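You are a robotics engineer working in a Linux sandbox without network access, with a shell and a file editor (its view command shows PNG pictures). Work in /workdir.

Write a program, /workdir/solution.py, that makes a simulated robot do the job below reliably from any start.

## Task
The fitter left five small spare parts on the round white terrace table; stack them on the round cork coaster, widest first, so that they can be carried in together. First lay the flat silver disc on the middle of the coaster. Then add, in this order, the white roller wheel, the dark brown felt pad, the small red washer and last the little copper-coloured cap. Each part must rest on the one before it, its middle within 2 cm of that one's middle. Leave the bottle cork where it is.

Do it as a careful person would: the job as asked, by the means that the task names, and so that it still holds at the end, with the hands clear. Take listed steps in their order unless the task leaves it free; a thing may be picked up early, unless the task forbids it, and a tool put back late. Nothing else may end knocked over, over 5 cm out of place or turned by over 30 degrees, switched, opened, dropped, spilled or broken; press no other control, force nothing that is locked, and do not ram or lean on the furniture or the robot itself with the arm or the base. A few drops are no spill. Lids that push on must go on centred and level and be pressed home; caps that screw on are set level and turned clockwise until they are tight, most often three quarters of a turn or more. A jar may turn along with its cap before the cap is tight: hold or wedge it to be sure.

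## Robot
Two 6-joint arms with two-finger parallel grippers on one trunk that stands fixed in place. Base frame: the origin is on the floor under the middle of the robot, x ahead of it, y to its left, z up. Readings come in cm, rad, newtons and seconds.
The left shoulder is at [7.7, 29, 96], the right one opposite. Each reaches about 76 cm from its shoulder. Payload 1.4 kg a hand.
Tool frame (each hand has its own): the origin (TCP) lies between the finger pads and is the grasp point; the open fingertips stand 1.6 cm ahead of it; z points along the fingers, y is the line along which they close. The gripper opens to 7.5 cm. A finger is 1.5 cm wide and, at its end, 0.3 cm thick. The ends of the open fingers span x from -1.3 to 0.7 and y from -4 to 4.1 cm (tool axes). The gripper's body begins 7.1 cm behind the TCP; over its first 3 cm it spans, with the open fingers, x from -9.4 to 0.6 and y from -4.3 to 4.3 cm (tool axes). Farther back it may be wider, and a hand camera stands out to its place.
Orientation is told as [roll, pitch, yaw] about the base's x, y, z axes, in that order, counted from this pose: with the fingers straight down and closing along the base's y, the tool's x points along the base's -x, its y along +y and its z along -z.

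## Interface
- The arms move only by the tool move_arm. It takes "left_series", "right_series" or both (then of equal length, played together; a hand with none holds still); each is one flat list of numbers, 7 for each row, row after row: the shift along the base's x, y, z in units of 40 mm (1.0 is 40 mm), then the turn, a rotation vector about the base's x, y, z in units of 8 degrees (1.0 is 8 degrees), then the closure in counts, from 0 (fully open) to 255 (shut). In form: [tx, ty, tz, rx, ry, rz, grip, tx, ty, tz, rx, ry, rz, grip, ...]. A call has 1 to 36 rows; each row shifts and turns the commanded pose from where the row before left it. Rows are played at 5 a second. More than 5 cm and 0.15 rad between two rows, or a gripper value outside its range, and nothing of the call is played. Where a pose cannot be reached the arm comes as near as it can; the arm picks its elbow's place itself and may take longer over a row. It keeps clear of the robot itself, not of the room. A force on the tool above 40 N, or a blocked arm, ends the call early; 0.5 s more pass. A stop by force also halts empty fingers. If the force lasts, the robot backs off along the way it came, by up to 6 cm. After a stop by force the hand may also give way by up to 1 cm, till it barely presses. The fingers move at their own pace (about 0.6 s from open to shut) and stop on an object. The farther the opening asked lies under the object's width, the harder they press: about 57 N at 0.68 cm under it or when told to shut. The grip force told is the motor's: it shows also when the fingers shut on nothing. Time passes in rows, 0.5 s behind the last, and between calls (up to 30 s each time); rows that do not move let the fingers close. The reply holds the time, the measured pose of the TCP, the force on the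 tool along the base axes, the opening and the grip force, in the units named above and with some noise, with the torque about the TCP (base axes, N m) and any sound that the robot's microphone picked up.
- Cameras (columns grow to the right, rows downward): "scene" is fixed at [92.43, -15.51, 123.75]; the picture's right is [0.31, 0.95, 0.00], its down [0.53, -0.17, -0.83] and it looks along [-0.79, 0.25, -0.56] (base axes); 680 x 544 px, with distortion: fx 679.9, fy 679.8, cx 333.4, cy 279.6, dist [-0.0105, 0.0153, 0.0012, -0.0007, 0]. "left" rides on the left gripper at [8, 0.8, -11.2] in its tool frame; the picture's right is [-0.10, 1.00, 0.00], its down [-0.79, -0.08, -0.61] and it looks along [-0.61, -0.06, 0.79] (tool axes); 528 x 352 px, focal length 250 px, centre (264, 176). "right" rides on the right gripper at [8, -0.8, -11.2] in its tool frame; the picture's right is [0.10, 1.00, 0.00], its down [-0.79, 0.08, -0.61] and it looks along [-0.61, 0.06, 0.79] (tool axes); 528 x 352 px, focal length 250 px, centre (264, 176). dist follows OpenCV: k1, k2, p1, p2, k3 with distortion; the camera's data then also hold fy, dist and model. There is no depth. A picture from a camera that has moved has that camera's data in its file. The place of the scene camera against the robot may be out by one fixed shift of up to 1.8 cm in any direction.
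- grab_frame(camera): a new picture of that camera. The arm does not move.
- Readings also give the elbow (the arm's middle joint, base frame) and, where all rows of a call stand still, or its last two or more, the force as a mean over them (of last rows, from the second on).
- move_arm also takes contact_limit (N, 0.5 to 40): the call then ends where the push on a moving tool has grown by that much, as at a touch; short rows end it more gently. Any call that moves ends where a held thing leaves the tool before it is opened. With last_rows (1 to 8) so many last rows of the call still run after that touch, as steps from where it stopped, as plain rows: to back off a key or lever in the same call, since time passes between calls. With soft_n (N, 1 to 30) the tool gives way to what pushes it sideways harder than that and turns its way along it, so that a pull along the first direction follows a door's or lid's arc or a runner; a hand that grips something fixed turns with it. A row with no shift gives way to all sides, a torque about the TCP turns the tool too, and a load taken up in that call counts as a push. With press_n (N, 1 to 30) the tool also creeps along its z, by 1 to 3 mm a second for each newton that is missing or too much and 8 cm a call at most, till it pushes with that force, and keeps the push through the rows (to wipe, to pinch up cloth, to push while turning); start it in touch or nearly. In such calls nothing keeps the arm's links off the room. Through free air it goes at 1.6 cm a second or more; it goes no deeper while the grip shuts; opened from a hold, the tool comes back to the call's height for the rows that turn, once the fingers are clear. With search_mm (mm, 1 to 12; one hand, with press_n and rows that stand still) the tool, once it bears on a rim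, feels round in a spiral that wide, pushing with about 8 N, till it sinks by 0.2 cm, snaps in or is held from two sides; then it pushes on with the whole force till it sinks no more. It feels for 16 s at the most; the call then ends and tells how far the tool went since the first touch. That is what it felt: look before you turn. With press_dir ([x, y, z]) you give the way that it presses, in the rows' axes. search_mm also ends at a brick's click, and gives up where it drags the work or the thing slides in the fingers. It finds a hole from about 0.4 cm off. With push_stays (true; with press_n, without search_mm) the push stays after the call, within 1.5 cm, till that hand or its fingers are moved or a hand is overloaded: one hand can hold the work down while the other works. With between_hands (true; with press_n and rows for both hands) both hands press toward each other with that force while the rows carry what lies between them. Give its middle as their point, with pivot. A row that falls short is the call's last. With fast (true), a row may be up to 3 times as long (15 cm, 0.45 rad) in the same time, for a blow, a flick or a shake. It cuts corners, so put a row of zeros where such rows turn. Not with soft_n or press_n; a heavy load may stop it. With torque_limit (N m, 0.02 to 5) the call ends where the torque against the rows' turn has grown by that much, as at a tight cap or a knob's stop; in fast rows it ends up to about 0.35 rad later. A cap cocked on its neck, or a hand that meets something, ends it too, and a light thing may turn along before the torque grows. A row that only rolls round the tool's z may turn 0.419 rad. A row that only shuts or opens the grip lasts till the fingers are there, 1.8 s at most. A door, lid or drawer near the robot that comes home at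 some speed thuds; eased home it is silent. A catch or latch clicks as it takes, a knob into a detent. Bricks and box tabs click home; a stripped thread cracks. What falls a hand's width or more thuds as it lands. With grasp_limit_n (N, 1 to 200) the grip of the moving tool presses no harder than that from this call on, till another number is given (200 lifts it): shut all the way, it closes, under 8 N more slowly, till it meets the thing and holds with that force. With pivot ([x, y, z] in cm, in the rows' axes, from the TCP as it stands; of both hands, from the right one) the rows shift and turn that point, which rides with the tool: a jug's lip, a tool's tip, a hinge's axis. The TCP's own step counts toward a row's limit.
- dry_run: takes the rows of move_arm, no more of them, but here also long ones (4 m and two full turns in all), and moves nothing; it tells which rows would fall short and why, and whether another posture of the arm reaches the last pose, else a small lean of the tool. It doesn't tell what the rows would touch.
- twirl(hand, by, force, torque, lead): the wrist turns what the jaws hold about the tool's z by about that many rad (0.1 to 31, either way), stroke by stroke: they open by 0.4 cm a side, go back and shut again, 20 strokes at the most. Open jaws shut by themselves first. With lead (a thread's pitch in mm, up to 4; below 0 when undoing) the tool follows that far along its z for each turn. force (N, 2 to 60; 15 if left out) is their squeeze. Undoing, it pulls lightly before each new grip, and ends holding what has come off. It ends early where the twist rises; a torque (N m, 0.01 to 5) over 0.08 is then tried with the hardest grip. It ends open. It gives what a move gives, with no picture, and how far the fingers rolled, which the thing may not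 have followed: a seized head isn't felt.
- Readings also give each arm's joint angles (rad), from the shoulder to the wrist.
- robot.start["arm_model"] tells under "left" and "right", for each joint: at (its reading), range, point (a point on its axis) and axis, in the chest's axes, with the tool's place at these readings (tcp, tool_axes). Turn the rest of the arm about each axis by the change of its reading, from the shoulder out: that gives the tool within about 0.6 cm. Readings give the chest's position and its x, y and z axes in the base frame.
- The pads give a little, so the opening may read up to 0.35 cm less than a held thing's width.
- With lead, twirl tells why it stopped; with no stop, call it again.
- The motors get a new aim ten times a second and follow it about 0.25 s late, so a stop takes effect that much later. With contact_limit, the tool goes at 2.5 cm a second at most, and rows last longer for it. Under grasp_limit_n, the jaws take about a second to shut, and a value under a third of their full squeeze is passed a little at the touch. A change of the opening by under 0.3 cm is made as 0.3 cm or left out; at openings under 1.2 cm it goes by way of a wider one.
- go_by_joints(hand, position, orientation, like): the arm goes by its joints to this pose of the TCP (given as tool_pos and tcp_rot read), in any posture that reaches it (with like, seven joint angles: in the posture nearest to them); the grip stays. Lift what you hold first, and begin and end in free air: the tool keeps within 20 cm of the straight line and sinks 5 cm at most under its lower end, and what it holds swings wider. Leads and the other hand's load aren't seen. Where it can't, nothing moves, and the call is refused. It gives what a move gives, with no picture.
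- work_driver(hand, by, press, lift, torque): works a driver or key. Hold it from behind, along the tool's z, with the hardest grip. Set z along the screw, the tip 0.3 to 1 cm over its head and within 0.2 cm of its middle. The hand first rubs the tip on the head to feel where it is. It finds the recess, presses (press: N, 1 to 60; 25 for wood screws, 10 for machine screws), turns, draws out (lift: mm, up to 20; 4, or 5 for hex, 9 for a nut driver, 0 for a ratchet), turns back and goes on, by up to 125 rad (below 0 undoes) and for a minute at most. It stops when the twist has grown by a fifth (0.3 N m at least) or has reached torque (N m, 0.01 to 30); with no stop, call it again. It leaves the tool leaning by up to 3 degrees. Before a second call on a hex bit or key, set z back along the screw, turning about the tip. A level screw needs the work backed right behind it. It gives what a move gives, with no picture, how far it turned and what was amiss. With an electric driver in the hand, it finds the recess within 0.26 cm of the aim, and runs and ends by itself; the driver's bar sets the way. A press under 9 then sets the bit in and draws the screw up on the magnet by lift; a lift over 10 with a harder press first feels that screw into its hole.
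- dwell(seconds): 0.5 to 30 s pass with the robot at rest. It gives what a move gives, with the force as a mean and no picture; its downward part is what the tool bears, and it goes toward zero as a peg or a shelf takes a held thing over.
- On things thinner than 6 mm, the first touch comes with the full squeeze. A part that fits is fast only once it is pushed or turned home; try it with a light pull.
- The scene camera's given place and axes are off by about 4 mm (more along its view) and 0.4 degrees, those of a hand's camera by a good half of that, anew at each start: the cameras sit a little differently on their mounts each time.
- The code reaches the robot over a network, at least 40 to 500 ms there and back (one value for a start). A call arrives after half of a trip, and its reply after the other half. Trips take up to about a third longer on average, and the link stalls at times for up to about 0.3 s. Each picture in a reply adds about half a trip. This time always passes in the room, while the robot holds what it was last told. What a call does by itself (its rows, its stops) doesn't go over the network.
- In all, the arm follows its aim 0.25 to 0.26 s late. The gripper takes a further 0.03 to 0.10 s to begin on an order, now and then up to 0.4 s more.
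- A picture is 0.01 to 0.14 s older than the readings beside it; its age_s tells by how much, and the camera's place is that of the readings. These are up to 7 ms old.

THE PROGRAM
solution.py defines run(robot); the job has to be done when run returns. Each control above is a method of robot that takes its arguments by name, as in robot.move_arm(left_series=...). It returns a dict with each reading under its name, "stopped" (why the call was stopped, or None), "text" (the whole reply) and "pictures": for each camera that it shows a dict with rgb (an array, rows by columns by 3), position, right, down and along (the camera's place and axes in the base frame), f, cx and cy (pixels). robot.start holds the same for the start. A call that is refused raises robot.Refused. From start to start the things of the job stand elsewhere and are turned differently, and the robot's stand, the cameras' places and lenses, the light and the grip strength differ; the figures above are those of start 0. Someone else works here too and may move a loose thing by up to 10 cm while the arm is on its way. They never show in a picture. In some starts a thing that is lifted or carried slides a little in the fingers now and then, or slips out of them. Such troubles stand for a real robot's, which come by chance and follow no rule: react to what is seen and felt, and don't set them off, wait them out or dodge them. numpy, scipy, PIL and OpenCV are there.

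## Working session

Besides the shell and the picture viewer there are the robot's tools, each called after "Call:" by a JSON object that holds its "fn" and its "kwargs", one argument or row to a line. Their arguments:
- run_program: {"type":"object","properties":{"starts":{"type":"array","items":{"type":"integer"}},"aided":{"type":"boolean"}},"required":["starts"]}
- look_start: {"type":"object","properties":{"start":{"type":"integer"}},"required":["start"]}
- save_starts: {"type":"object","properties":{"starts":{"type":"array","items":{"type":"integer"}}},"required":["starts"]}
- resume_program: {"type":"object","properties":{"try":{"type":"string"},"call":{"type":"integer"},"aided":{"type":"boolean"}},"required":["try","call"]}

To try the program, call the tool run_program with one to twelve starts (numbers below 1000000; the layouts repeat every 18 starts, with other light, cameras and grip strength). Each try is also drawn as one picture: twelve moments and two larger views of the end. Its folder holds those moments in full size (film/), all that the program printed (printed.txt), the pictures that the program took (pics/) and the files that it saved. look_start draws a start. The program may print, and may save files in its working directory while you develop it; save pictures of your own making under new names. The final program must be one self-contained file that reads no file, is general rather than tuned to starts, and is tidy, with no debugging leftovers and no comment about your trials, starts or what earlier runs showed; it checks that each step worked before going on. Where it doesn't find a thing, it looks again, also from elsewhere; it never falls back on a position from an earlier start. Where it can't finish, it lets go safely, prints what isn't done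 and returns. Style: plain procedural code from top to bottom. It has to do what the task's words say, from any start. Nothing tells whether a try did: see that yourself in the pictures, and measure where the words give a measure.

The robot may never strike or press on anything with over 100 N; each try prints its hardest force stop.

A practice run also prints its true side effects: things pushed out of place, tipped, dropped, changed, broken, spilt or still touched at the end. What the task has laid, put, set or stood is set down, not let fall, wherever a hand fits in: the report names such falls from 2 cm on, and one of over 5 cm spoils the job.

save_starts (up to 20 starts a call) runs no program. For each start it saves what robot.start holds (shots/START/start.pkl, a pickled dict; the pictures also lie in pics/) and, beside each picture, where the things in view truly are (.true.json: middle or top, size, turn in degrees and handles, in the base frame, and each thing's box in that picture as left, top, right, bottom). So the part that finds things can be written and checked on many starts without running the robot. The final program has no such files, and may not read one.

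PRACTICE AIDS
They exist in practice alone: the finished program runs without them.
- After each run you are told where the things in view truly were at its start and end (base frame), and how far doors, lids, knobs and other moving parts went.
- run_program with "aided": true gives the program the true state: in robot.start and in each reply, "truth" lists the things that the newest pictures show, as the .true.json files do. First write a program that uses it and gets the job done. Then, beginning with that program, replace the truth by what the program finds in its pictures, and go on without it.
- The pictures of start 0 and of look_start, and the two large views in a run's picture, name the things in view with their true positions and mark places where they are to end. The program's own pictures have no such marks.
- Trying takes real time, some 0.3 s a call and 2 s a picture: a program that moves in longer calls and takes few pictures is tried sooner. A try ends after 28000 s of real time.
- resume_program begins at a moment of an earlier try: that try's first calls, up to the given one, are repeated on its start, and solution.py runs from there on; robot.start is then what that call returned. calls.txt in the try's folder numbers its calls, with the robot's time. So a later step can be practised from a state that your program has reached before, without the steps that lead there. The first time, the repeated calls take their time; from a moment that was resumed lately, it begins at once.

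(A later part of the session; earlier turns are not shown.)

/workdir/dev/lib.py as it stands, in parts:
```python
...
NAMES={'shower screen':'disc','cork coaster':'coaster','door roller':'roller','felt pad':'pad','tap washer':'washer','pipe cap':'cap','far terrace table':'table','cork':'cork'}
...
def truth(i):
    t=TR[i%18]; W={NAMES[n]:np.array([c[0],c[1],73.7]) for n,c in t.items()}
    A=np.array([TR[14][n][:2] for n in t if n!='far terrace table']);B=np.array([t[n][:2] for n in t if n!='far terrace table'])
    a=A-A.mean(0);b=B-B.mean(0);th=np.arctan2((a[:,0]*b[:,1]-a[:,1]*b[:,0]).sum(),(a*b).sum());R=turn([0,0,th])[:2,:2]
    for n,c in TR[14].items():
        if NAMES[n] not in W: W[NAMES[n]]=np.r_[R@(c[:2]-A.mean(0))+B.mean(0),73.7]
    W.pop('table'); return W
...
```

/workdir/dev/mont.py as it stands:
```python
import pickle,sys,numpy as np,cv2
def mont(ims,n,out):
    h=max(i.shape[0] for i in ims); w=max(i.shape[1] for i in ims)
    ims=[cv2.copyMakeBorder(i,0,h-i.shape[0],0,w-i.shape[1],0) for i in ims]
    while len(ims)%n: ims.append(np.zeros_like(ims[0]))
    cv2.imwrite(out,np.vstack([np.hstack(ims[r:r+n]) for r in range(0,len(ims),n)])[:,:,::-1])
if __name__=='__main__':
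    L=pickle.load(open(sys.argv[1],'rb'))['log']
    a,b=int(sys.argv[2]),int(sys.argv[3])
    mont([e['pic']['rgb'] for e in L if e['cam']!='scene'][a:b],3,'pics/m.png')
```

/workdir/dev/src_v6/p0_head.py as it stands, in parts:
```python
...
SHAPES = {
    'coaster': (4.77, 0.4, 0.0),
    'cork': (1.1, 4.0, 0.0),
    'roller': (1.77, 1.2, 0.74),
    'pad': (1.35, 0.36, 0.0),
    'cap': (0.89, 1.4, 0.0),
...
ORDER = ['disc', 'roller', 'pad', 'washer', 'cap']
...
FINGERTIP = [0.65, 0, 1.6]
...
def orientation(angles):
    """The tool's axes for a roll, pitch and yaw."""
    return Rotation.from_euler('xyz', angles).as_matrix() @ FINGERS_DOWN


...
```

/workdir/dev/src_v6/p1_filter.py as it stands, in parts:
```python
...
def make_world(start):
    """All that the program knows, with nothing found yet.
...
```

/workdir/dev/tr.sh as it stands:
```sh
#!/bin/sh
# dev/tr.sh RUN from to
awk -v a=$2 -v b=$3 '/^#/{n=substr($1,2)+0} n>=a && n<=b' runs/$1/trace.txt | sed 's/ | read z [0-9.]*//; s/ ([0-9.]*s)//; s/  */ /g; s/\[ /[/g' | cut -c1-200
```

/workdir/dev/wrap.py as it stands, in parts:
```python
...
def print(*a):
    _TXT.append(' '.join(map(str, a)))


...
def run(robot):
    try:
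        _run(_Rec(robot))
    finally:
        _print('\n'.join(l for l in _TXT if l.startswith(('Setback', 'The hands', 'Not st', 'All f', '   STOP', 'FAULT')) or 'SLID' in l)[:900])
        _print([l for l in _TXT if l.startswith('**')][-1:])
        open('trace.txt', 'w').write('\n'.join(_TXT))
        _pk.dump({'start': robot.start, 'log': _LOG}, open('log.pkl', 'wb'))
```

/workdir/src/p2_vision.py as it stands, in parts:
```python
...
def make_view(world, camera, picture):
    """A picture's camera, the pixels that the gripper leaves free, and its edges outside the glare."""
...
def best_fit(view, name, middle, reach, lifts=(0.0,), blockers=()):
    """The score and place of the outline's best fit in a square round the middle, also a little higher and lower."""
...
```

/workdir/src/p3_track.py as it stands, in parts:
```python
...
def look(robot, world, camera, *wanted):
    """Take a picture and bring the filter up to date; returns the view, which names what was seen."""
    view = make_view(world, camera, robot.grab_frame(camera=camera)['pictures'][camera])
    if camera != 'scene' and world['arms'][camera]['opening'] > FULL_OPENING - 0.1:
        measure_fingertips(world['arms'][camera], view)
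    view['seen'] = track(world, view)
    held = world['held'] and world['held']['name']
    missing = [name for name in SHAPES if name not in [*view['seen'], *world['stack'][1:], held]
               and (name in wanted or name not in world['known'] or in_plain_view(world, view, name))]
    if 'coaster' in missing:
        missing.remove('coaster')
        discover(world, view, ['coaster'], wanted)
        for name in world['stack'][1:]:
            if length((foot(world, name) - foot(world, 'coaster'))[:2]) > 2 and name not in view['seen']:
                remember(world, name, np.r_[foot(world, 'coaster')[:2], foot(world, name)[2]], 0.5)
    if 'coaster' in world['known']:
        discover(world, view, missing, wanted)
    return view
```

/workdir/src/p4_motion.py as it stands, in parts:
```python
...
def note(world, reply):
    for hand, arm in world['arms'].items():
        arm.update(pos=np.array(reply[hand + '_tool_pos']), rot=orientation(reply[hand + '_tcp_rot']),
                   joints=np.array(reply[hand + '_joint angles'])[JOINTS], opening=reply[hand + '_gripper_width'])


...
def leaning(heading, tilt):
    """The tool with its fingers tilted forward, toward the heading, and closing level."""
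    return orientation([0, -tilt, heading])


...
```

View /workdir/runs/022_start162/film.png

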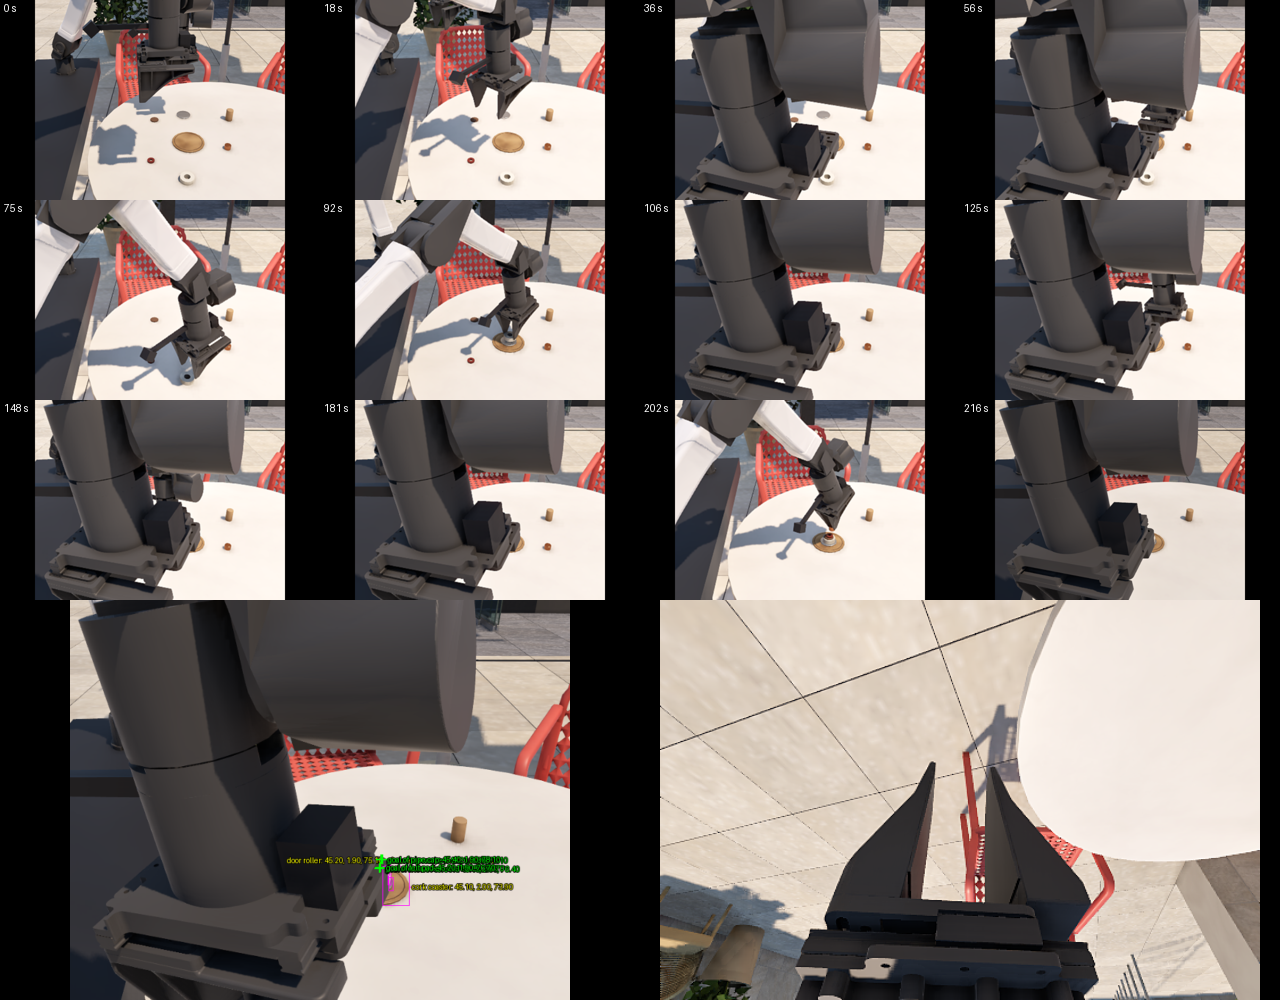

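```bash
cd /workdir && dev/tr.sh 022_start162 150 156 | cut -c1-170;  dev/tr.sh 022_start164 15 30 | cut -c1-170; python3 dev/zoom.py cap 022_start162:153,155 && cp pics/m.png pics/m1.png && python3 dev/zoom.py disc 022_start164:19,22 021_start152:21,24 022_start158:23 && python3 - <<'E'
import cv2,numpy as np
a,b=cv2.imread('pics/m1.png')[:300],cv2.imread('pics/m.png')[:300]; w=max(a.shape[1],b.shape[1])
cv2.imwrite('pics/m.png',np.vstack([np.pad(x,((0,0),(0,w-x.shape[1]),(0,0))) for x in (a,b)]))
E
```

```text
#150 208s r cmd [0.16 -0.06 0.6 ] got [0.04 -0.02 0.03] tip [44.98 1.81] h 3.20 roll -0.1 tilt 29.1 w 1.78 F [1. 0. 0.] g 15 miss [-0.15 -0.01 -0.1 ]
#151 209s r cmd [0. 0. 0.] got [0.01 0. 0.01] tip [44.99 1.81] h 3.21 roll -0.1 tilt 29.1 w 2.77 F [1. 1. -0.] g 0 miss [-0.16 -0. -0.11]
#152 211s r cmd [0.21 0.18 3.77] got [-0.03 -0.11 2.79] tip [44.95 1.7 ] h 5.99 roll -0.0 tilt 28.8 w 2.77 F [-1. -2. -2.] g 0
#153 look right z 73.58 coaster 0.94 cork 0.83 disc 0.89 pad 0.96 cap 0.79 | h 5.97 roll -0.1 miss [0.17 0.05 -2.87]
** stacked disc [0.12 -0.06 0.06] roller [0.06 0.04 -0.01] pad [-0.07 -0.12 -0.03] washer [0.19 0.07 0.04] cap [0.04 0.07 -0. ]
#154 216s r cmd [-18.71 -43.02 18.64] got [-18.77 -42.6 19.6 ] tip [25.64 -40.4 ] h 25.68 roll 0.1 tilt 9.8 w 2.77 F [-4. 3. -4.] g 0
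#155 look scene z 73.47 -coaster 0.33 cork 0.88 -cap 0.45
All five parts are stacked on the coaster.
#15 26s l cmd [-0.07 -0.18 -0.14] got [0.1 -0.2 -0.12] tip [45.51 9.41] h 0.21 roll 0.1 tilt 20.8 w 6.40 F [-0. 0. 1.] g 0 miss [-0.17 -0.07 -0.22]
#16 28s l cmd [-0.17 0.01 -0.32] got [-0.02 0.03 -0.12] tip [45.49 9.44] h 0.09 roll 0.0 tilt 20.8 w 6.40 F [-2. 1. 3.] g 0 miss [-0.13 -0.08 -0.1 ]
#17 29s l cmd [-0.15 -0.02 -0.2 ] got [-0.02 -0.03 0. ] tip [45.47 9.41] h 0.09 roll 0.0 tilt 20.8 w 6.40 F [-2. 0. 2.] g 0 miss [-0.13 -0.05 -0.1 ]
#18 30s l cmd [0.65 -0.05 0.87] got [0.01 0.02 0.04] tip [45.48 9.43] h 0.13 roll 0.1 tilt 20.8 w 6.40 F [-0. 1. -0.] g 0 miss [-0.13 -0.07 -0.14]
#19 look left z 73.15 coaster 0.96 pad 0.82 cork 0.88 disc 0.84 | h 0.13 roll 0.1 miss [-0.12 -0.2 -0.14]
#20 33s l cmd [0. 0. 0.] got [-0.03 -0.04 -0. ] tip [45.5 9.5] h 0.13 roll 0.1 tilt 20.7 w 4.66 F [-2. 1. -0.] g 14 miss [-0.11 -0.15 -0.13]
#21 34s l cmd [0.3 -0.15 2.28] got [0.04 0.08 1.44] tip [45.54 9.57] h 1.57 roll -0.0 tilt 20.9 w 4.66 F [0. -1. -2.] g 14
#22 look left z 73.17 coaster 0.98 pad 0.68 cork 0.92 | h 1.54 roll 0.1 miss [5.67 -14.21 -1.14] held 0.70 [-0.14 0. 0. ] near 0.69
 STOP #23 stopped in row 11 (left hand): the held thing left the tool; the commanded pose is now the measured one
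#23 38s l cmd [-1.41 -15.12 0.29] got [-0.76 -15.16 1.49] tip [44.73 -5.7 ] h 2.97 roll -0.0 tilt 21.6 w 2.63 F [-2. 2. -0.] g 0 miss [-0.54 -0.41 -2.51]
Setback: stopped in row 11 (left hand): the held thing left the tool; the commanded pose is now the measured one
#24 39s l cmd [0. 0. 0.] got [-0.04 -0.08 0.02] tip [44.69 -5.78] h 2.99 roll -0.0 tilt 21.6 w 0.70 F [-2. 3. 0.] g 0 miss [-0.56 -0.32 -2.53]
#25 41s l cmd [0.21 -0.2 1.31] got [0. 0.07 0.19] tip [44.69 -5.71] h 3.18 roll -0.1 tilt 21.6 w 0.00 F [2. -2. -2.] g 6 miss [-0.52 -0.36 -2.72]
#26 42s l cmd [-0.25 0.19 -1.1 ] got [-0.1 -0.04 -0.12] tip [44.59 -5.75] h 3.06 roll -0.1 tilt 21.5 w 0.00 F [-6. 5. -0.] g 6 miss [-0.47 -0.26 -2.6 ]
#27 44s l cmd [0.21 -0.19 3.81] got [0.04 0.16 2.78] tip [44.62 -5.6 ] h 5.84 roll -0.2 tilt 21.3 w 0.00 F [-1. -1. -2.] g 6 miss [-0.39 -0.39 -5.38]
#28 46s l cmd [0. 0. 0.] got [0.06 -0.09 0.45] tip [44.69 -5.69] h 6.29 roll -0.1 tilt 21.5 w 7.47 F [4. -2. -0.] g 0
#29 look left z 73.08 coaster 0.96 cork 0.95 cap 0.87 washer 0.84 roller 0.60 disc 0.95 | h 6.25 roll 0.1 miss [-0.77 1.56 -5.79]
== disc: right tilt 6 swing 0 at [45.34 -4.25 73.49] level 0.40 tip_shift None
#30 51s l cmd [-18.93 46.4 18.72] got [-18.89 45.89 19.22] tip [25.71 40.33] h 25.74 roll 0.2 tilt 9.4 w 7.47 F [-3. -2. -2.] g 0
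```

View /workdir/pics/m.png

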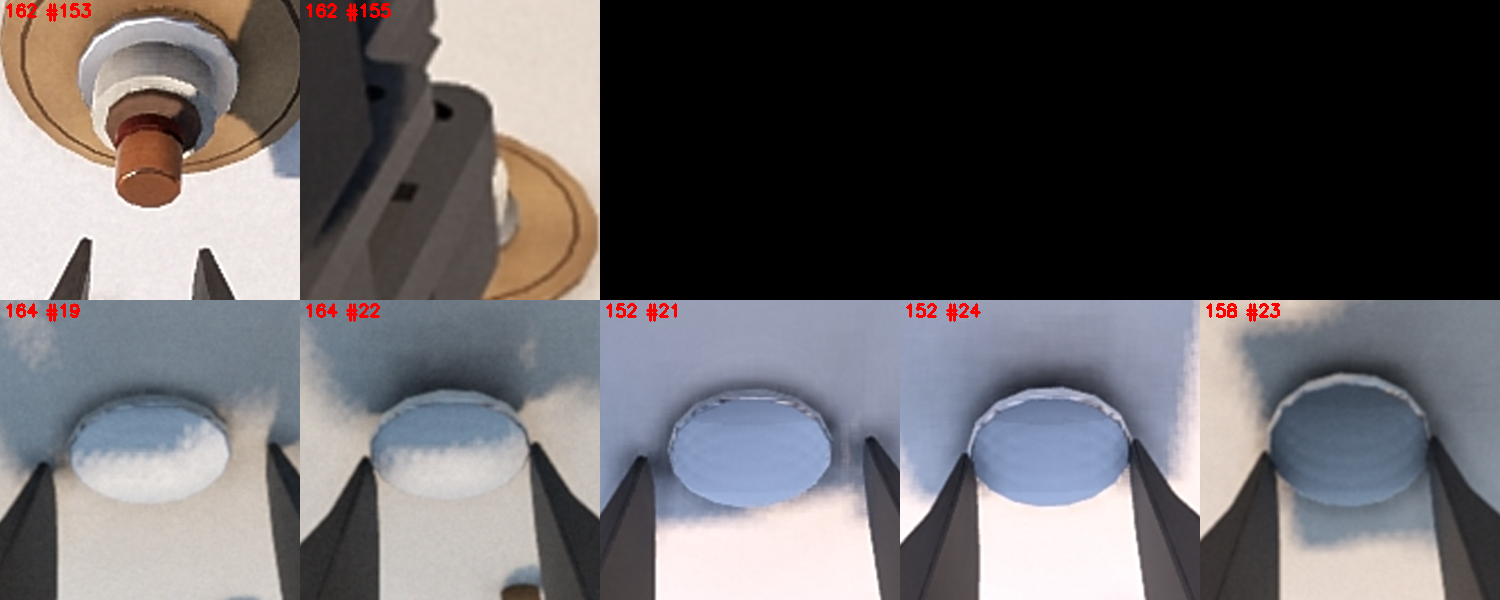

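```bash
cd /workdir && cat > /tmp/a.py <<'E'
import sys; sys.path.insert(0,'dev')
from lib import *
import re
P={}
for f in glob.glob('shots/*/start.pkl'): P[int(f.split('/')[1])]=pickle.load(open(f,'rb'))['pictures']['scene']
for f in glob.glob('runs/0[012]*/pics/*scene*.json'):
    s=int(re.search(r'start(\d+)',f)[1])
    if s not in P and 'true' not in f: P[s]=json.load(open(f))
o=[]
for s,p in P.items():
    e=np.array(p['position']); c=truth(s)['coaster']; d=e-c
    o.append((round(np.degrees(np.arctan2(d[1],d[0]))),s,e.round().astype(int).tolist()))
o.sort(); print(len(o),[x[0] for x in o]); print(o[:6],o[-6:])
E
python3 /tmp/a.py; cat > /tmp/b.py <<'E'
import sys; sys.path.insert(0,'dev')
from lib import *
INV={v:k for k,v in NAMES.items()}
for f in sorted(glob.glob('runs/019*/log.pkl')+glob.glob('runs/020*/log.pkl')+glob.glob('runs/014*/log.pkl')+glob.glob('runs/012*/log.pkl')):
    L=[e for e in pickle.load(open(f,'rb'))['log'] if e[0] not in('view','world')]
    i=[i for i,e in enumerate(L) if 'grasp_limit_n' in e[1]][0]; hand='left' if 'left_series' in L[i][1] else 'right'
    out=[]; p0=None
    for k,a,r in L[i:i+6]:
        t=[t for t in r.get('truth',[]) if t['name']=='shower screen']
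        if k!='move_arm' or not t: continue
        R=orientation(r[hand+'_tcp_rot']); p=R.T@(np.array(t[0]['centre'])-r[hand+'_tool_pos'])
        if p0 is None: p0=p; Rl=leaning(0,-r[hand+'_tcp_rot'][1])
        out.append('%s t%d w%.2f g%.0f'%((Rl@(p-p0))[[0,2]],t[0]['tilt'],r[hand+'_gripper_width'],r[hand+'_gripper_force']))
    print(f[5:16],' | '.join(out))
E
python3 /tmp/b.py
```

```text
124 [-104, -81, -79, -73, -64, -59, -59, -54, -50, -46, -46, -45, -43, -42, -42, -40, -39, -38, -36, -34, -34, -33, -33, -32, -31, -31, -27, -25, -25, -24, -24, -24, -23, -20, -19, -18, -18, -18, -16, -16, -16, -15, -15, -15, -15, -13, -13, -13, -13, -11, -10, -10, -9, -9, -9, -9, -5, -4, -1, 0, 0, 1, 1, 1, 1, 1, 2, 4, 6, 6, 8, 10, 12, 16, 17, 17, 17, 17, 19, 19, 21, 21, 22, 24, 26, 26, 30, 31, 34, 35, 36, 36, 37, 37, 37, 38, 39, 41, 43, 43, 45, 45, 46, 48, 48, 52, 53, 53, 54, 61, 64, 68, 69, 70, 75, 77, 79, 79, 79, 81, 81, 91, 92, 95]
[(-104, 162, [30, -60, 122]), (-81, 132, [51, -49, 128]), (-79, 22, [49, -43, 141]), (-73, 121, [54, -39, 136]), (-64, 39, [65, -39, 135]), (-59, 120, [66, -31, 147])] [(79, 36, [59, 72, 139]), (81, 2, [56, 68, 147]), (81, 138, [57, 59, 156]), (91, 26, [44, 59, 152]), (92, 46, [45, 70, 153]), (95, 30, [42, 58, 130])]
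012_start20 [0. 0.] t0 w4.67 g10 | [0.   0.01] t0 w4.67 g10 | [ 0.12 -0.16] t2 w4.67 g10 | [ 0.11 -0.22] t0 w4.67 g10
012_start21 [0. 0.] t0 w4.68 g14 | [-0.01 -0.08] t0 w4.68 g14 | [-0.78 -2.5 ] t0 w0.00 g15 | [-0.71 -2.53] t0 w0.00 g15 | [-0.84 -5.42] t0 w0.00 g16
012_start22 [0. 0.] t0 w4.65 g13 | [-0.13 -0.04] t0 w4.65 g13 | [-3.8  -2.49] t7 w2.26 g0 | [-3.17 -1.4 ] t7 w0.00 g17
012_start23 [0. 0.] t0 w4.67 g14 | [ 0.01 -0.11] t1 w4.67 g14 | [-1.09 -2.61] t8 w3.17 g0 | [-0.96 -1.64] t8 w0.00 g15
012_start24 [0. 0.] t0 w4.68 g10 | [-0.04 -0.06] t0 w4.68 g10 | [-2.22 -2.04] t0 w0.00 g14 | [-2.23 -2.03] t0 w0.00 g14 | [-2.25 -4.79] t0 w0.00 g14
012_start25 [0. 0.] t0 w4.63 g14 | [ 0.01 -0.06] t0 w4.63 g14 | [-0.24 -5.68] t0 w0.00 g26 | [-0.26 -5.69] t0 w7.50 g0
014_start26 [0. 0.] t0 w4.68 g11 | [-0.04 -0.09] t0 w4.68 g10 | [-0.24 -1.96] t0 w0.00 g14 | [-0.25 -1.97] t0 w0.00 g15 | [-0.09 -4.53] t0 w0.00 g14
014_start27 [0. 0.] t0 w4.65 g15 | [ 0.   -0.02] t0 w4.65 g14 | [-2.77 -2.42] t0 w3.15 g0 | [-1.91 -1.17] t0 w0.00 g22
014_start28 [0. 0.] t0 w4.64 g14 | [-0.01 -0.06] t1 w4.64 g13 | [ 0.08 -0.18] t2 w4.64 g13 | [ 0.08 -0.15] t1 w4.64 g12
014_start29 [0. 0.] t0 w4.67 g14 | [-0.02 -0.11] t0 w4.67 g14 | [-0.31 -0.37] t2 w4.67 g14 | [-0.34 -0.36] t1 w4.67 g15
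014_start30 [0. 0.] t0 w4.61 g12 | [ 0.03 -0.06] t0 w4.61 g13 | [-0.03 -0.21] t1 w4.61 g13 | [ 0.   -0.19] t0 w4.61 g13
014_start31 [0. 0.] t0 w4.62 g14 | [ 0.02 -0.02] t0 w4.62 g14 | [-0.93 -2.01] t0 w0.00 g23 | [-0.99 -2.03] t0 w0.00 g23 | [-0.94 -4.84] t0 w0.00 g24
019_start19 [0. 0.] t0 w4.61 g12 | [-0.01 -0.1 ] t0 w4.61 g12 | [-0.2   0.15] t1 w4.61 g12 | [-0.18  0.21] t0 w4.61 g12
019_start31 [0. 0.] t0 w4.62 g14 | [ 0.05 -0.04] t0 w4.62 g14 | [-0.02 -0.03] t1 w4.62 g14 | [-0.02 -0.01] t0 w4.62 g14
019_start34 [0. 0.] t0 w4.63 g13 | [-0.03 -0.04] t0 w4.63 g13 | [-0.16 -0.07] t2 w4.63 g13 | [-0.14 -0.17] t0 w4.63 g13
020_start28 [0. 0.] t0 w4.64 g13 | [ 0.05 -0.03] t1 w4.62 g13 | [ 0.13 -0.11] t1 w4.62 g12 | [ 0.13 -0.2 ] t1 w4.62 g12
020_start29 [0. 0.] t0 w4.67 g15 | [-0.01 -0.1 ] t0 w4.67 g15 | [-0.38 -0.32] t1 w4.67 g15 | [-0.28 -0.3 ] t0 w4.67 g15
020_start32 [0. 0.] t0 w4.67 g15 | [ 0.01 -0.12] t0 w4.67 g15 | [-0.14 -0.37] t1 w4.67 g15 | [-0.19 -0.31] t1 w4.67 g16
020_start33 [0. 0.] t0 w4.62 g14 | [-0.03 -0.04] t0 w4.62 g14 | [-0.02 -0.19] t2 w4.62 g14 | [-0.   -0.13] t0 w4.62 g14
020_start35 [0. 0.] t0 w4.63 g12 | [ 0.01 -0.07] t0 w4.63 g13 | [-0.41 -2.5 ] t0 w0.00 g4 | [-0.37 -2.5 ] t0 w0.00 g3 | [-0.41 -5.19] t0 w0.00 g4
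020_start36 [0. 0.] t0 w4.65 g15 | [-0.02 -0.09] t0 w4.65 g15 | [-0.15 -0.15] t2 w4.65 g15 | [-0.13 -0.18] t0 w4.65 g14
```

```bash
cd /workdir && cat > dev/s1.py <<'E'
from lib import *
import re
from multiprocessing import Pool
def one(f):
    cv2.setNumThreads(1)
    D=pickle.load(open(f,'rb')); L=D['log']; w=make_world(D['start']); note(w,D['start']); out=[]
    T=open(f.replace('log.pkl','trace.txt')).read().split('\n'); G=[]; 
    for l in T:
        if l.startswith('=='): cur=l
        m=re.match(r'#(\d+) ',l)
        if m and 'cur' in dir(): G.append((int(m[1]),cur))
    G=dict(G); n=0; rec=None
    for k,a,r in L:
        if k not in('view','world'): n+=1
        if k=='move_arm':
            note(w,r)
            if 'grasp_limit_n' in a:
                m=re.match(r'== (\w+): (\w+) tilt (\S+).*tip_shift \[(.*)\]',G[n]); 
                rec=dict(run=f[5:17],name=m[1],hand=m[2],tilt=float(m[3]),tip=np.array(m[4].split(),float),pts=[],w=r[m[2]+'_gripper_width'],lost=False); out.append(rec)
                arm=w['arms'][m[2]]; rec['before']=arm['mount'][0]+arm['mount'][1]@((last['places'][m[1]]-last['eye'])@last['axes'])-rec['tip']
            if r['stopped'] and rec: rec['lost']=True
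        if k=='grab_frame': pic=r['pictures'][a['camera']]
        if k=='view':
            last=a
            if rec and a['camera']==rec['hand'] and len(rec['pts'])<3 and abs(w['arms'][rec['hand']]['opening']-rec['w'])<.1:
                arm=w['arms'][rec['hand']]; arm['tip_shift']=rec['tip']
                v=make_view(w,a['camera'],pic); R=leaning(0,np.radians(rec['tilt']))
                v['eye'],v['axes']=R@(arm['mount'][0]-rec['tip']-FINGERTIP),R@arm['mount'][1]
                p=R@(rec['before']-FINGERTIP); rec['b']=p.copy()
                if SHAPES[rec['name']][1]<1: p=p+(v['eye']-p)/(v['eye']-p)[2]*(0-p[2])
                rec['b0']=p
                s,q=best_fit(v,rec['name'],p,.7); rec['pts'].append((q[0],s))
    return out
with Pool(2) as p: R=sum(p.map(one,sorted(glob.glob('runs/01[13]*/log.pkl')+glob.glob('runs/02[12]*/log.pkl')),1),[])
pickle.dump(R,open('/tmp/s1.pkl','wb'))
for r in sorted([r for r in R if r['name']=='disc' and r['pts']],key=lambda r:r['pts'][0][0]):
    print(r['run'],r['hand'][0],'%2d'%r['tilt'],'before %.2f z %.2f (%.2f)'%(r['b'][0],r['b'][2],r['b0'][0]),' '.join('%.2f'%p[0] for p in r['pts']),'LOST'*r['lost'])
for n in ORDER:
    A=np.array([[r['b0'][0],r['pts'][0][0],r['pts'][1][0]] for r in R if r['name']==n and len(r['pts'])>1]); print(n,len(A),'first',np.percentile(A[:,1],[0,10,50,90,100]),'lift',np.percentile(A[:,1]-A[:,0],[0,10,50,90,100]),'carry',np.percentile(A[:,2]-A[:,1],[0,10,50,90,100]))
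E
python3 dev/s1.py
```

```text
multiprocessing.pool.RemoteTraceback: 
"""
Traceback (most recent call last):
  File "/workdir/dev/s1.py", line 19, in one
    rec=dict(run=f[5:17],name=m[1],hand=m[2],tilt=float(m[3]),tip=np.array(m[4].split(),float),pts=[],w=r[m[2]+'_gripper_width'],lost=False); out.append(rec)
                              ~^^^
TypeError: 'NoneType' object is not subscriptable
"""

The above exception was the direct cause of the following exception:

Traceback (most recent call last):
  File "/workdir/dev/s1.py", line 34, in <module>
    with Pool(2) as p: R=sum(p.map(one,sorted(glob.glob('runs/01[13]*/log.pkl')+glob.glob('runs/02[12]*/log.pkl')),1),[])
                             ~~~~~^^^^^^^^^^^^^^^^^^^^^^^^^^^^^^^^^^^^^^^^^^^^^^^^^^^^^^^^^^^^^^^^^^^^^^^^^^^^^^^^^^^
TypeError: 'NoneType' object is not subscriptable
```

```bash
cd /workdir && sed -i "s/,G\[n\]); /,G[n].replace('None','[0 0 0]'));'None' in G[n] and print('NOTIP',f,G[n][:40])/" dev/s1.py && python3 dev/s1.py
```

```text
NOTIP runs/022_start161/log.pkl == roller: right tilt 9 swing 0 at [ 44.
011_start123 l 27 before 0.09 z -0.17 (-0.16) -0.12 -0.18 -0.16 
013_start137 l 21 before 0.10 z -0.07 (0.01) -0.03 0.01 -0.05 
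021_start146 l 21 before 0.05 z -0.06 (-0.02) -0.02 -0.00 -0.02 
022_start164 l 21 before 0.18 z -0.14 (0.01) 0.01 LOST
013_start142 l  0 before 0.18 z -0.15 (0.09) 0.04 0.01 0.07 
022_start155 l 21 before 0.28 z -0.05 (0.22) 0.07 0.17 0.17 
022_start158 l  9 before 0.36 z -0.28 (0.13) 0.08 0.06 0.08 
022_start164 r  9 before 0.26 z -0.02 (0.24) 0.09 0.09 0.11 
022_start159 l 27 before 0.00 z 0.05 (0.08) 0.10 0.14 0.08 
021_start151 l 18 before 0.03 z 0.03 (0.07) 0.10 0.16 0.12 
022_start161 l 18 before 0.25 z -0.11 (0.13) 0.11 0.17 0.07 
022_start160 l  0 before 0.39 z -0.15 (0.30) 0.14 0.22 0.28 
011_start127 r  0 before 0.43 z -0.17 (0.33) 0.15 0.33 0.35 
013_start138 l 15 before 0.28 z -0.03 (0.25) 0.15 0.17 0.25 
011_start120 l 15 before 0.31 z -0.11 (0.20) 0.15 0.22 0.24 
011_start119 l 21 before 0.34 z -0.07 (0.24) 0.16 0.19 0.16 
021_start143 l 18 before 0.25 z -0.11 (0.12) 0.17 0.37 0.27 
021_start150 l  0 before 0.34 z -0.10 (0.28) 0.19 0.20 0.30 
013_start136 l 15 before 0.32 z -0.11 (0.20) 0.20 0.24 0.22 
013_start131 l 15 before 0.24 z -0.03 (0.21) 0.21 0.21 0.18 
021_start149 l 15 before 0.24 z 0.03 (0.27) 0.21 0.24 0.22 
011_start125 l 15 before 0.31 z -0.09 (0.22) 0.22 0.24 0.19 
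021_start152 l 15 before 0.28 z -0.01 (0.27) 0.22 LOST
021_start153 l 18 before 0.31 z -0.06 (0.24) 0.22 0.22 0.24 
011_start126 l  9 before 0.31 z -0.11 (0.22) 0.22 0.17 0.20 
022_start166 l  6 before 0.26 z -0.05 (0.23) 0.23 0.15 0.19 
021_start147 l  6 before 0.36 z -0.16 (0.24) 0.25 0.11 0.19 
021_start144 l 12 before 0.37 z -0.08 (0.30) 0.25 0.22 0.27 
022_start165 l  6 before 0.39 z -0.14 (0.29) 0.25 0.21 0.33 
021_start154 l 15 before 0.35 z -0.12 (0.22) 0.28 0.30 0.30 
013_start135 l 18 before 0.45 z -0.05 (0.39) 0.29 0.37 0.34 
022_start157 l  0 before 0.38 z -0.05 (0.36) 0.30 0.28 0.41 
013_start132 l  0 before 0.43 z -0.12 (0.36) 0.30 0.30 0.34 
011_start121 l  0 before 0.34 z -0.05 (0.31) 0.33 0.29 0.33 
013_start134 l 15 before 0.50 z -0.04 (0.46) 0.33 0.33 0.38 
021_start145 r  0 before 0.50 z -0.27 (0.34) 0.34 0.34 0.34 
013_start141 l 27 before 0.30 z -0.09 (0.17) 0.34 0.34 0.34 
022_start163 r  0 before 0.50 z -0.16 (0.40) 0.35 0.33 0.40 
011_start118 l 15 before 0.39 z -0.06 (0.33) 0.35 0.28 0.35 
022_start162 l  9 before 0.46 z -0.06 (0.41) 0.36 0.33 0.39 
022_start156 l 15 before 0.44 z -0.05 (0.38) 0.36 0.33 0.38 
021_start152 r 12 before 0.57 z -0.03 (0.54) 0.38 0.28 0.32 
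011_start129 l  6 before 0.43 z -0.04 (0.40) 0.38 0.35 0.38 
013_start133 l 18 before 0.33 z 0.01 (0.34) 0.39 0.39 0.41 
011_start130 l  6 before 0.58 z -0.16 (0.45) 0.45 0.40 0.48 
013_start139 l  0 before 0.55 z -0.15 (0.46) 0.48 0.43 0.48 
013_start140 l  9 before 0.44 z 0.02 (0.46) 0.48 0.40 0.44 
011_start122 l  9 before 0.47 z -0.01 (0.46) 0.48 0.43 0.44 
021_start148 l  6 before 0.58 z 0.04 (0.61) 0.53 0.56 0.56 
011_start124 l  0 before 0.69 z -0.11 (0.62) 0.54 0.57 0.69 
disc 48 first [-0.12  0.07  0.24  0.46  0.54] lift [-0.18 -0.13 -0.02  0.04  0.18] carry [-0.14 -0.07  0.    0.07  0.2 ]
roller 48 first [-0.04  0.21  0.42  0.59  0.72] lift [-0.36 -0.06 -0.02  0.03  0.1 ] carry [-0.23 -0.04  0.    0.02  0.16]
pad 48 first [0.03 0.13 0.31 0.51 0.65] lift [-0.21 -0.05  0.    0.08  0.23] carry [-0.16  0.    0.05  0.08  0.1 ]
washer 47 first [-0.21  0.14  0.36  0.7   0.82] lift [-0.39 -0.14 -0.02  0.06  0.13] carry [-0.21 -0.15 -0.07  0.02  0.04]
cap 49 first [0.01 0.17 0.37 0.68 0.81] lift [-0.16 -0.03  0.09  0.36  0.79] carry [-0.23 -0.14  0.    0.07  0.19]
```

```bash
cd /workdir && dev/tr.sh 022_start162 1 12 | cut -c1-150; python3 - <<'E'
import sys; sys.path.insert(0,'dev')
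from lib import *
ims=[]
for s in (30,46,22,39,36): ims.append(pickle.load(open(f'shots/{s}/start.pkl','rb'))['pictures']['scene']['rgb'])
ims.append(pickle.load(open('runs/022_start162/log.pkl','rb'))['start']['pictures']['scene']['rgb'])
mont([cv2.resize(i,None,fx=.7,fy=.7,interpolation=cv2.INTER_AREA) for i in ims],3,'pics/m.png')
E
```

```text
#1 3s l cmd [-12.88 24.96 9.22] got [-13.1 24.88 8.93] tip [25.43 40.74] h 24.03 roll 0.3 tilt 8.3 w 7.51 F [-2. -1. -3.] g 0
#2 6s r cmd [-5.33 -30.01 0.76] got [-5.62 -29.82 0.79] tip [25.35 -40.6 ] h 24.35 roll -0.1 tilt 8.2 w 7.51 F [0. 1. -0.] g 0
#3 look scene z 74.00 
#4 18s r cmd [11.67 36.96 -10.03] got [12.01 36.53 -9.85] tip [37.37 -4.56] h 14.52 roll 0.2 tilt 6.6 w 7.51 F [-4. -5. -2.] g 0
#5 look right z 74.03 coaster 0.98 pad 0.97 washer 0.97 cork 0.88 roller 0.73 disc 0.55
== disc: left tilt 9 swing 0 at [46.13 17.55 74.03] level 0.00 tip_shift None
#6 30s r cmd [-11.87 -36.76 9.77] got [-11.92 -36.38 9.36] tip [25.58 -40.41] h 23.88 roll -0.2 tilt 8.0 w 7.51 F [-2. 2. -2.] g 0
#7 34s l cmd [14.3 -34.99 -9.69] got [14.53 -34.7 -9.2 ] tip [39.94 6.52] h 14.82 roll 0.1 tilt 6.6 w 7.51 F [-6. 3. -2.] g 0
#8 look left z 73.71 coaster 0.98 washer 0.90 cork 0.88 roller 0.64 disc 0.83 cap 0.77 | h 15.28 roll 0.5 miss [-1.01 11.91 -15.26]
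#9 36s l cmd [0.25 12.4 -0.93] got [0.18 12.18 -1.44] tip [40.02 18.89] h 13.84 roll 0.1 tilt 4.3 w 7.51 F [4. -2. 1.] g 0
#10 look left z 73.41 coaster 0.98 pad 0.99 washer 0.80 cork 0.85 roller 0.55 disc 0.81 | h 14.14 roll 0.1 miss [6.15 0.44 -14.11]
== disc: left tilt 9 swing 0 at [46.11 17.2 73.41] level -0.00 tip_shift [-0.05 -0.05 0.02]
#11 38s l cmd [5.9 -1.54 -8.03] got [6.03 -1.62 -7.55] tip [45.91 17.22] h 6.47 roll -0.3 tilt 9.5 w 7.51 F [-5. 1. 0.] g 0 miss [-0.16 0.08 -6.48]
#12 look left z 73.47 coaster 0.98 cork 0.88 disc 0.75 | h 6.40 roll -0.5 miss [-0.14 0.07 -6.41]
```

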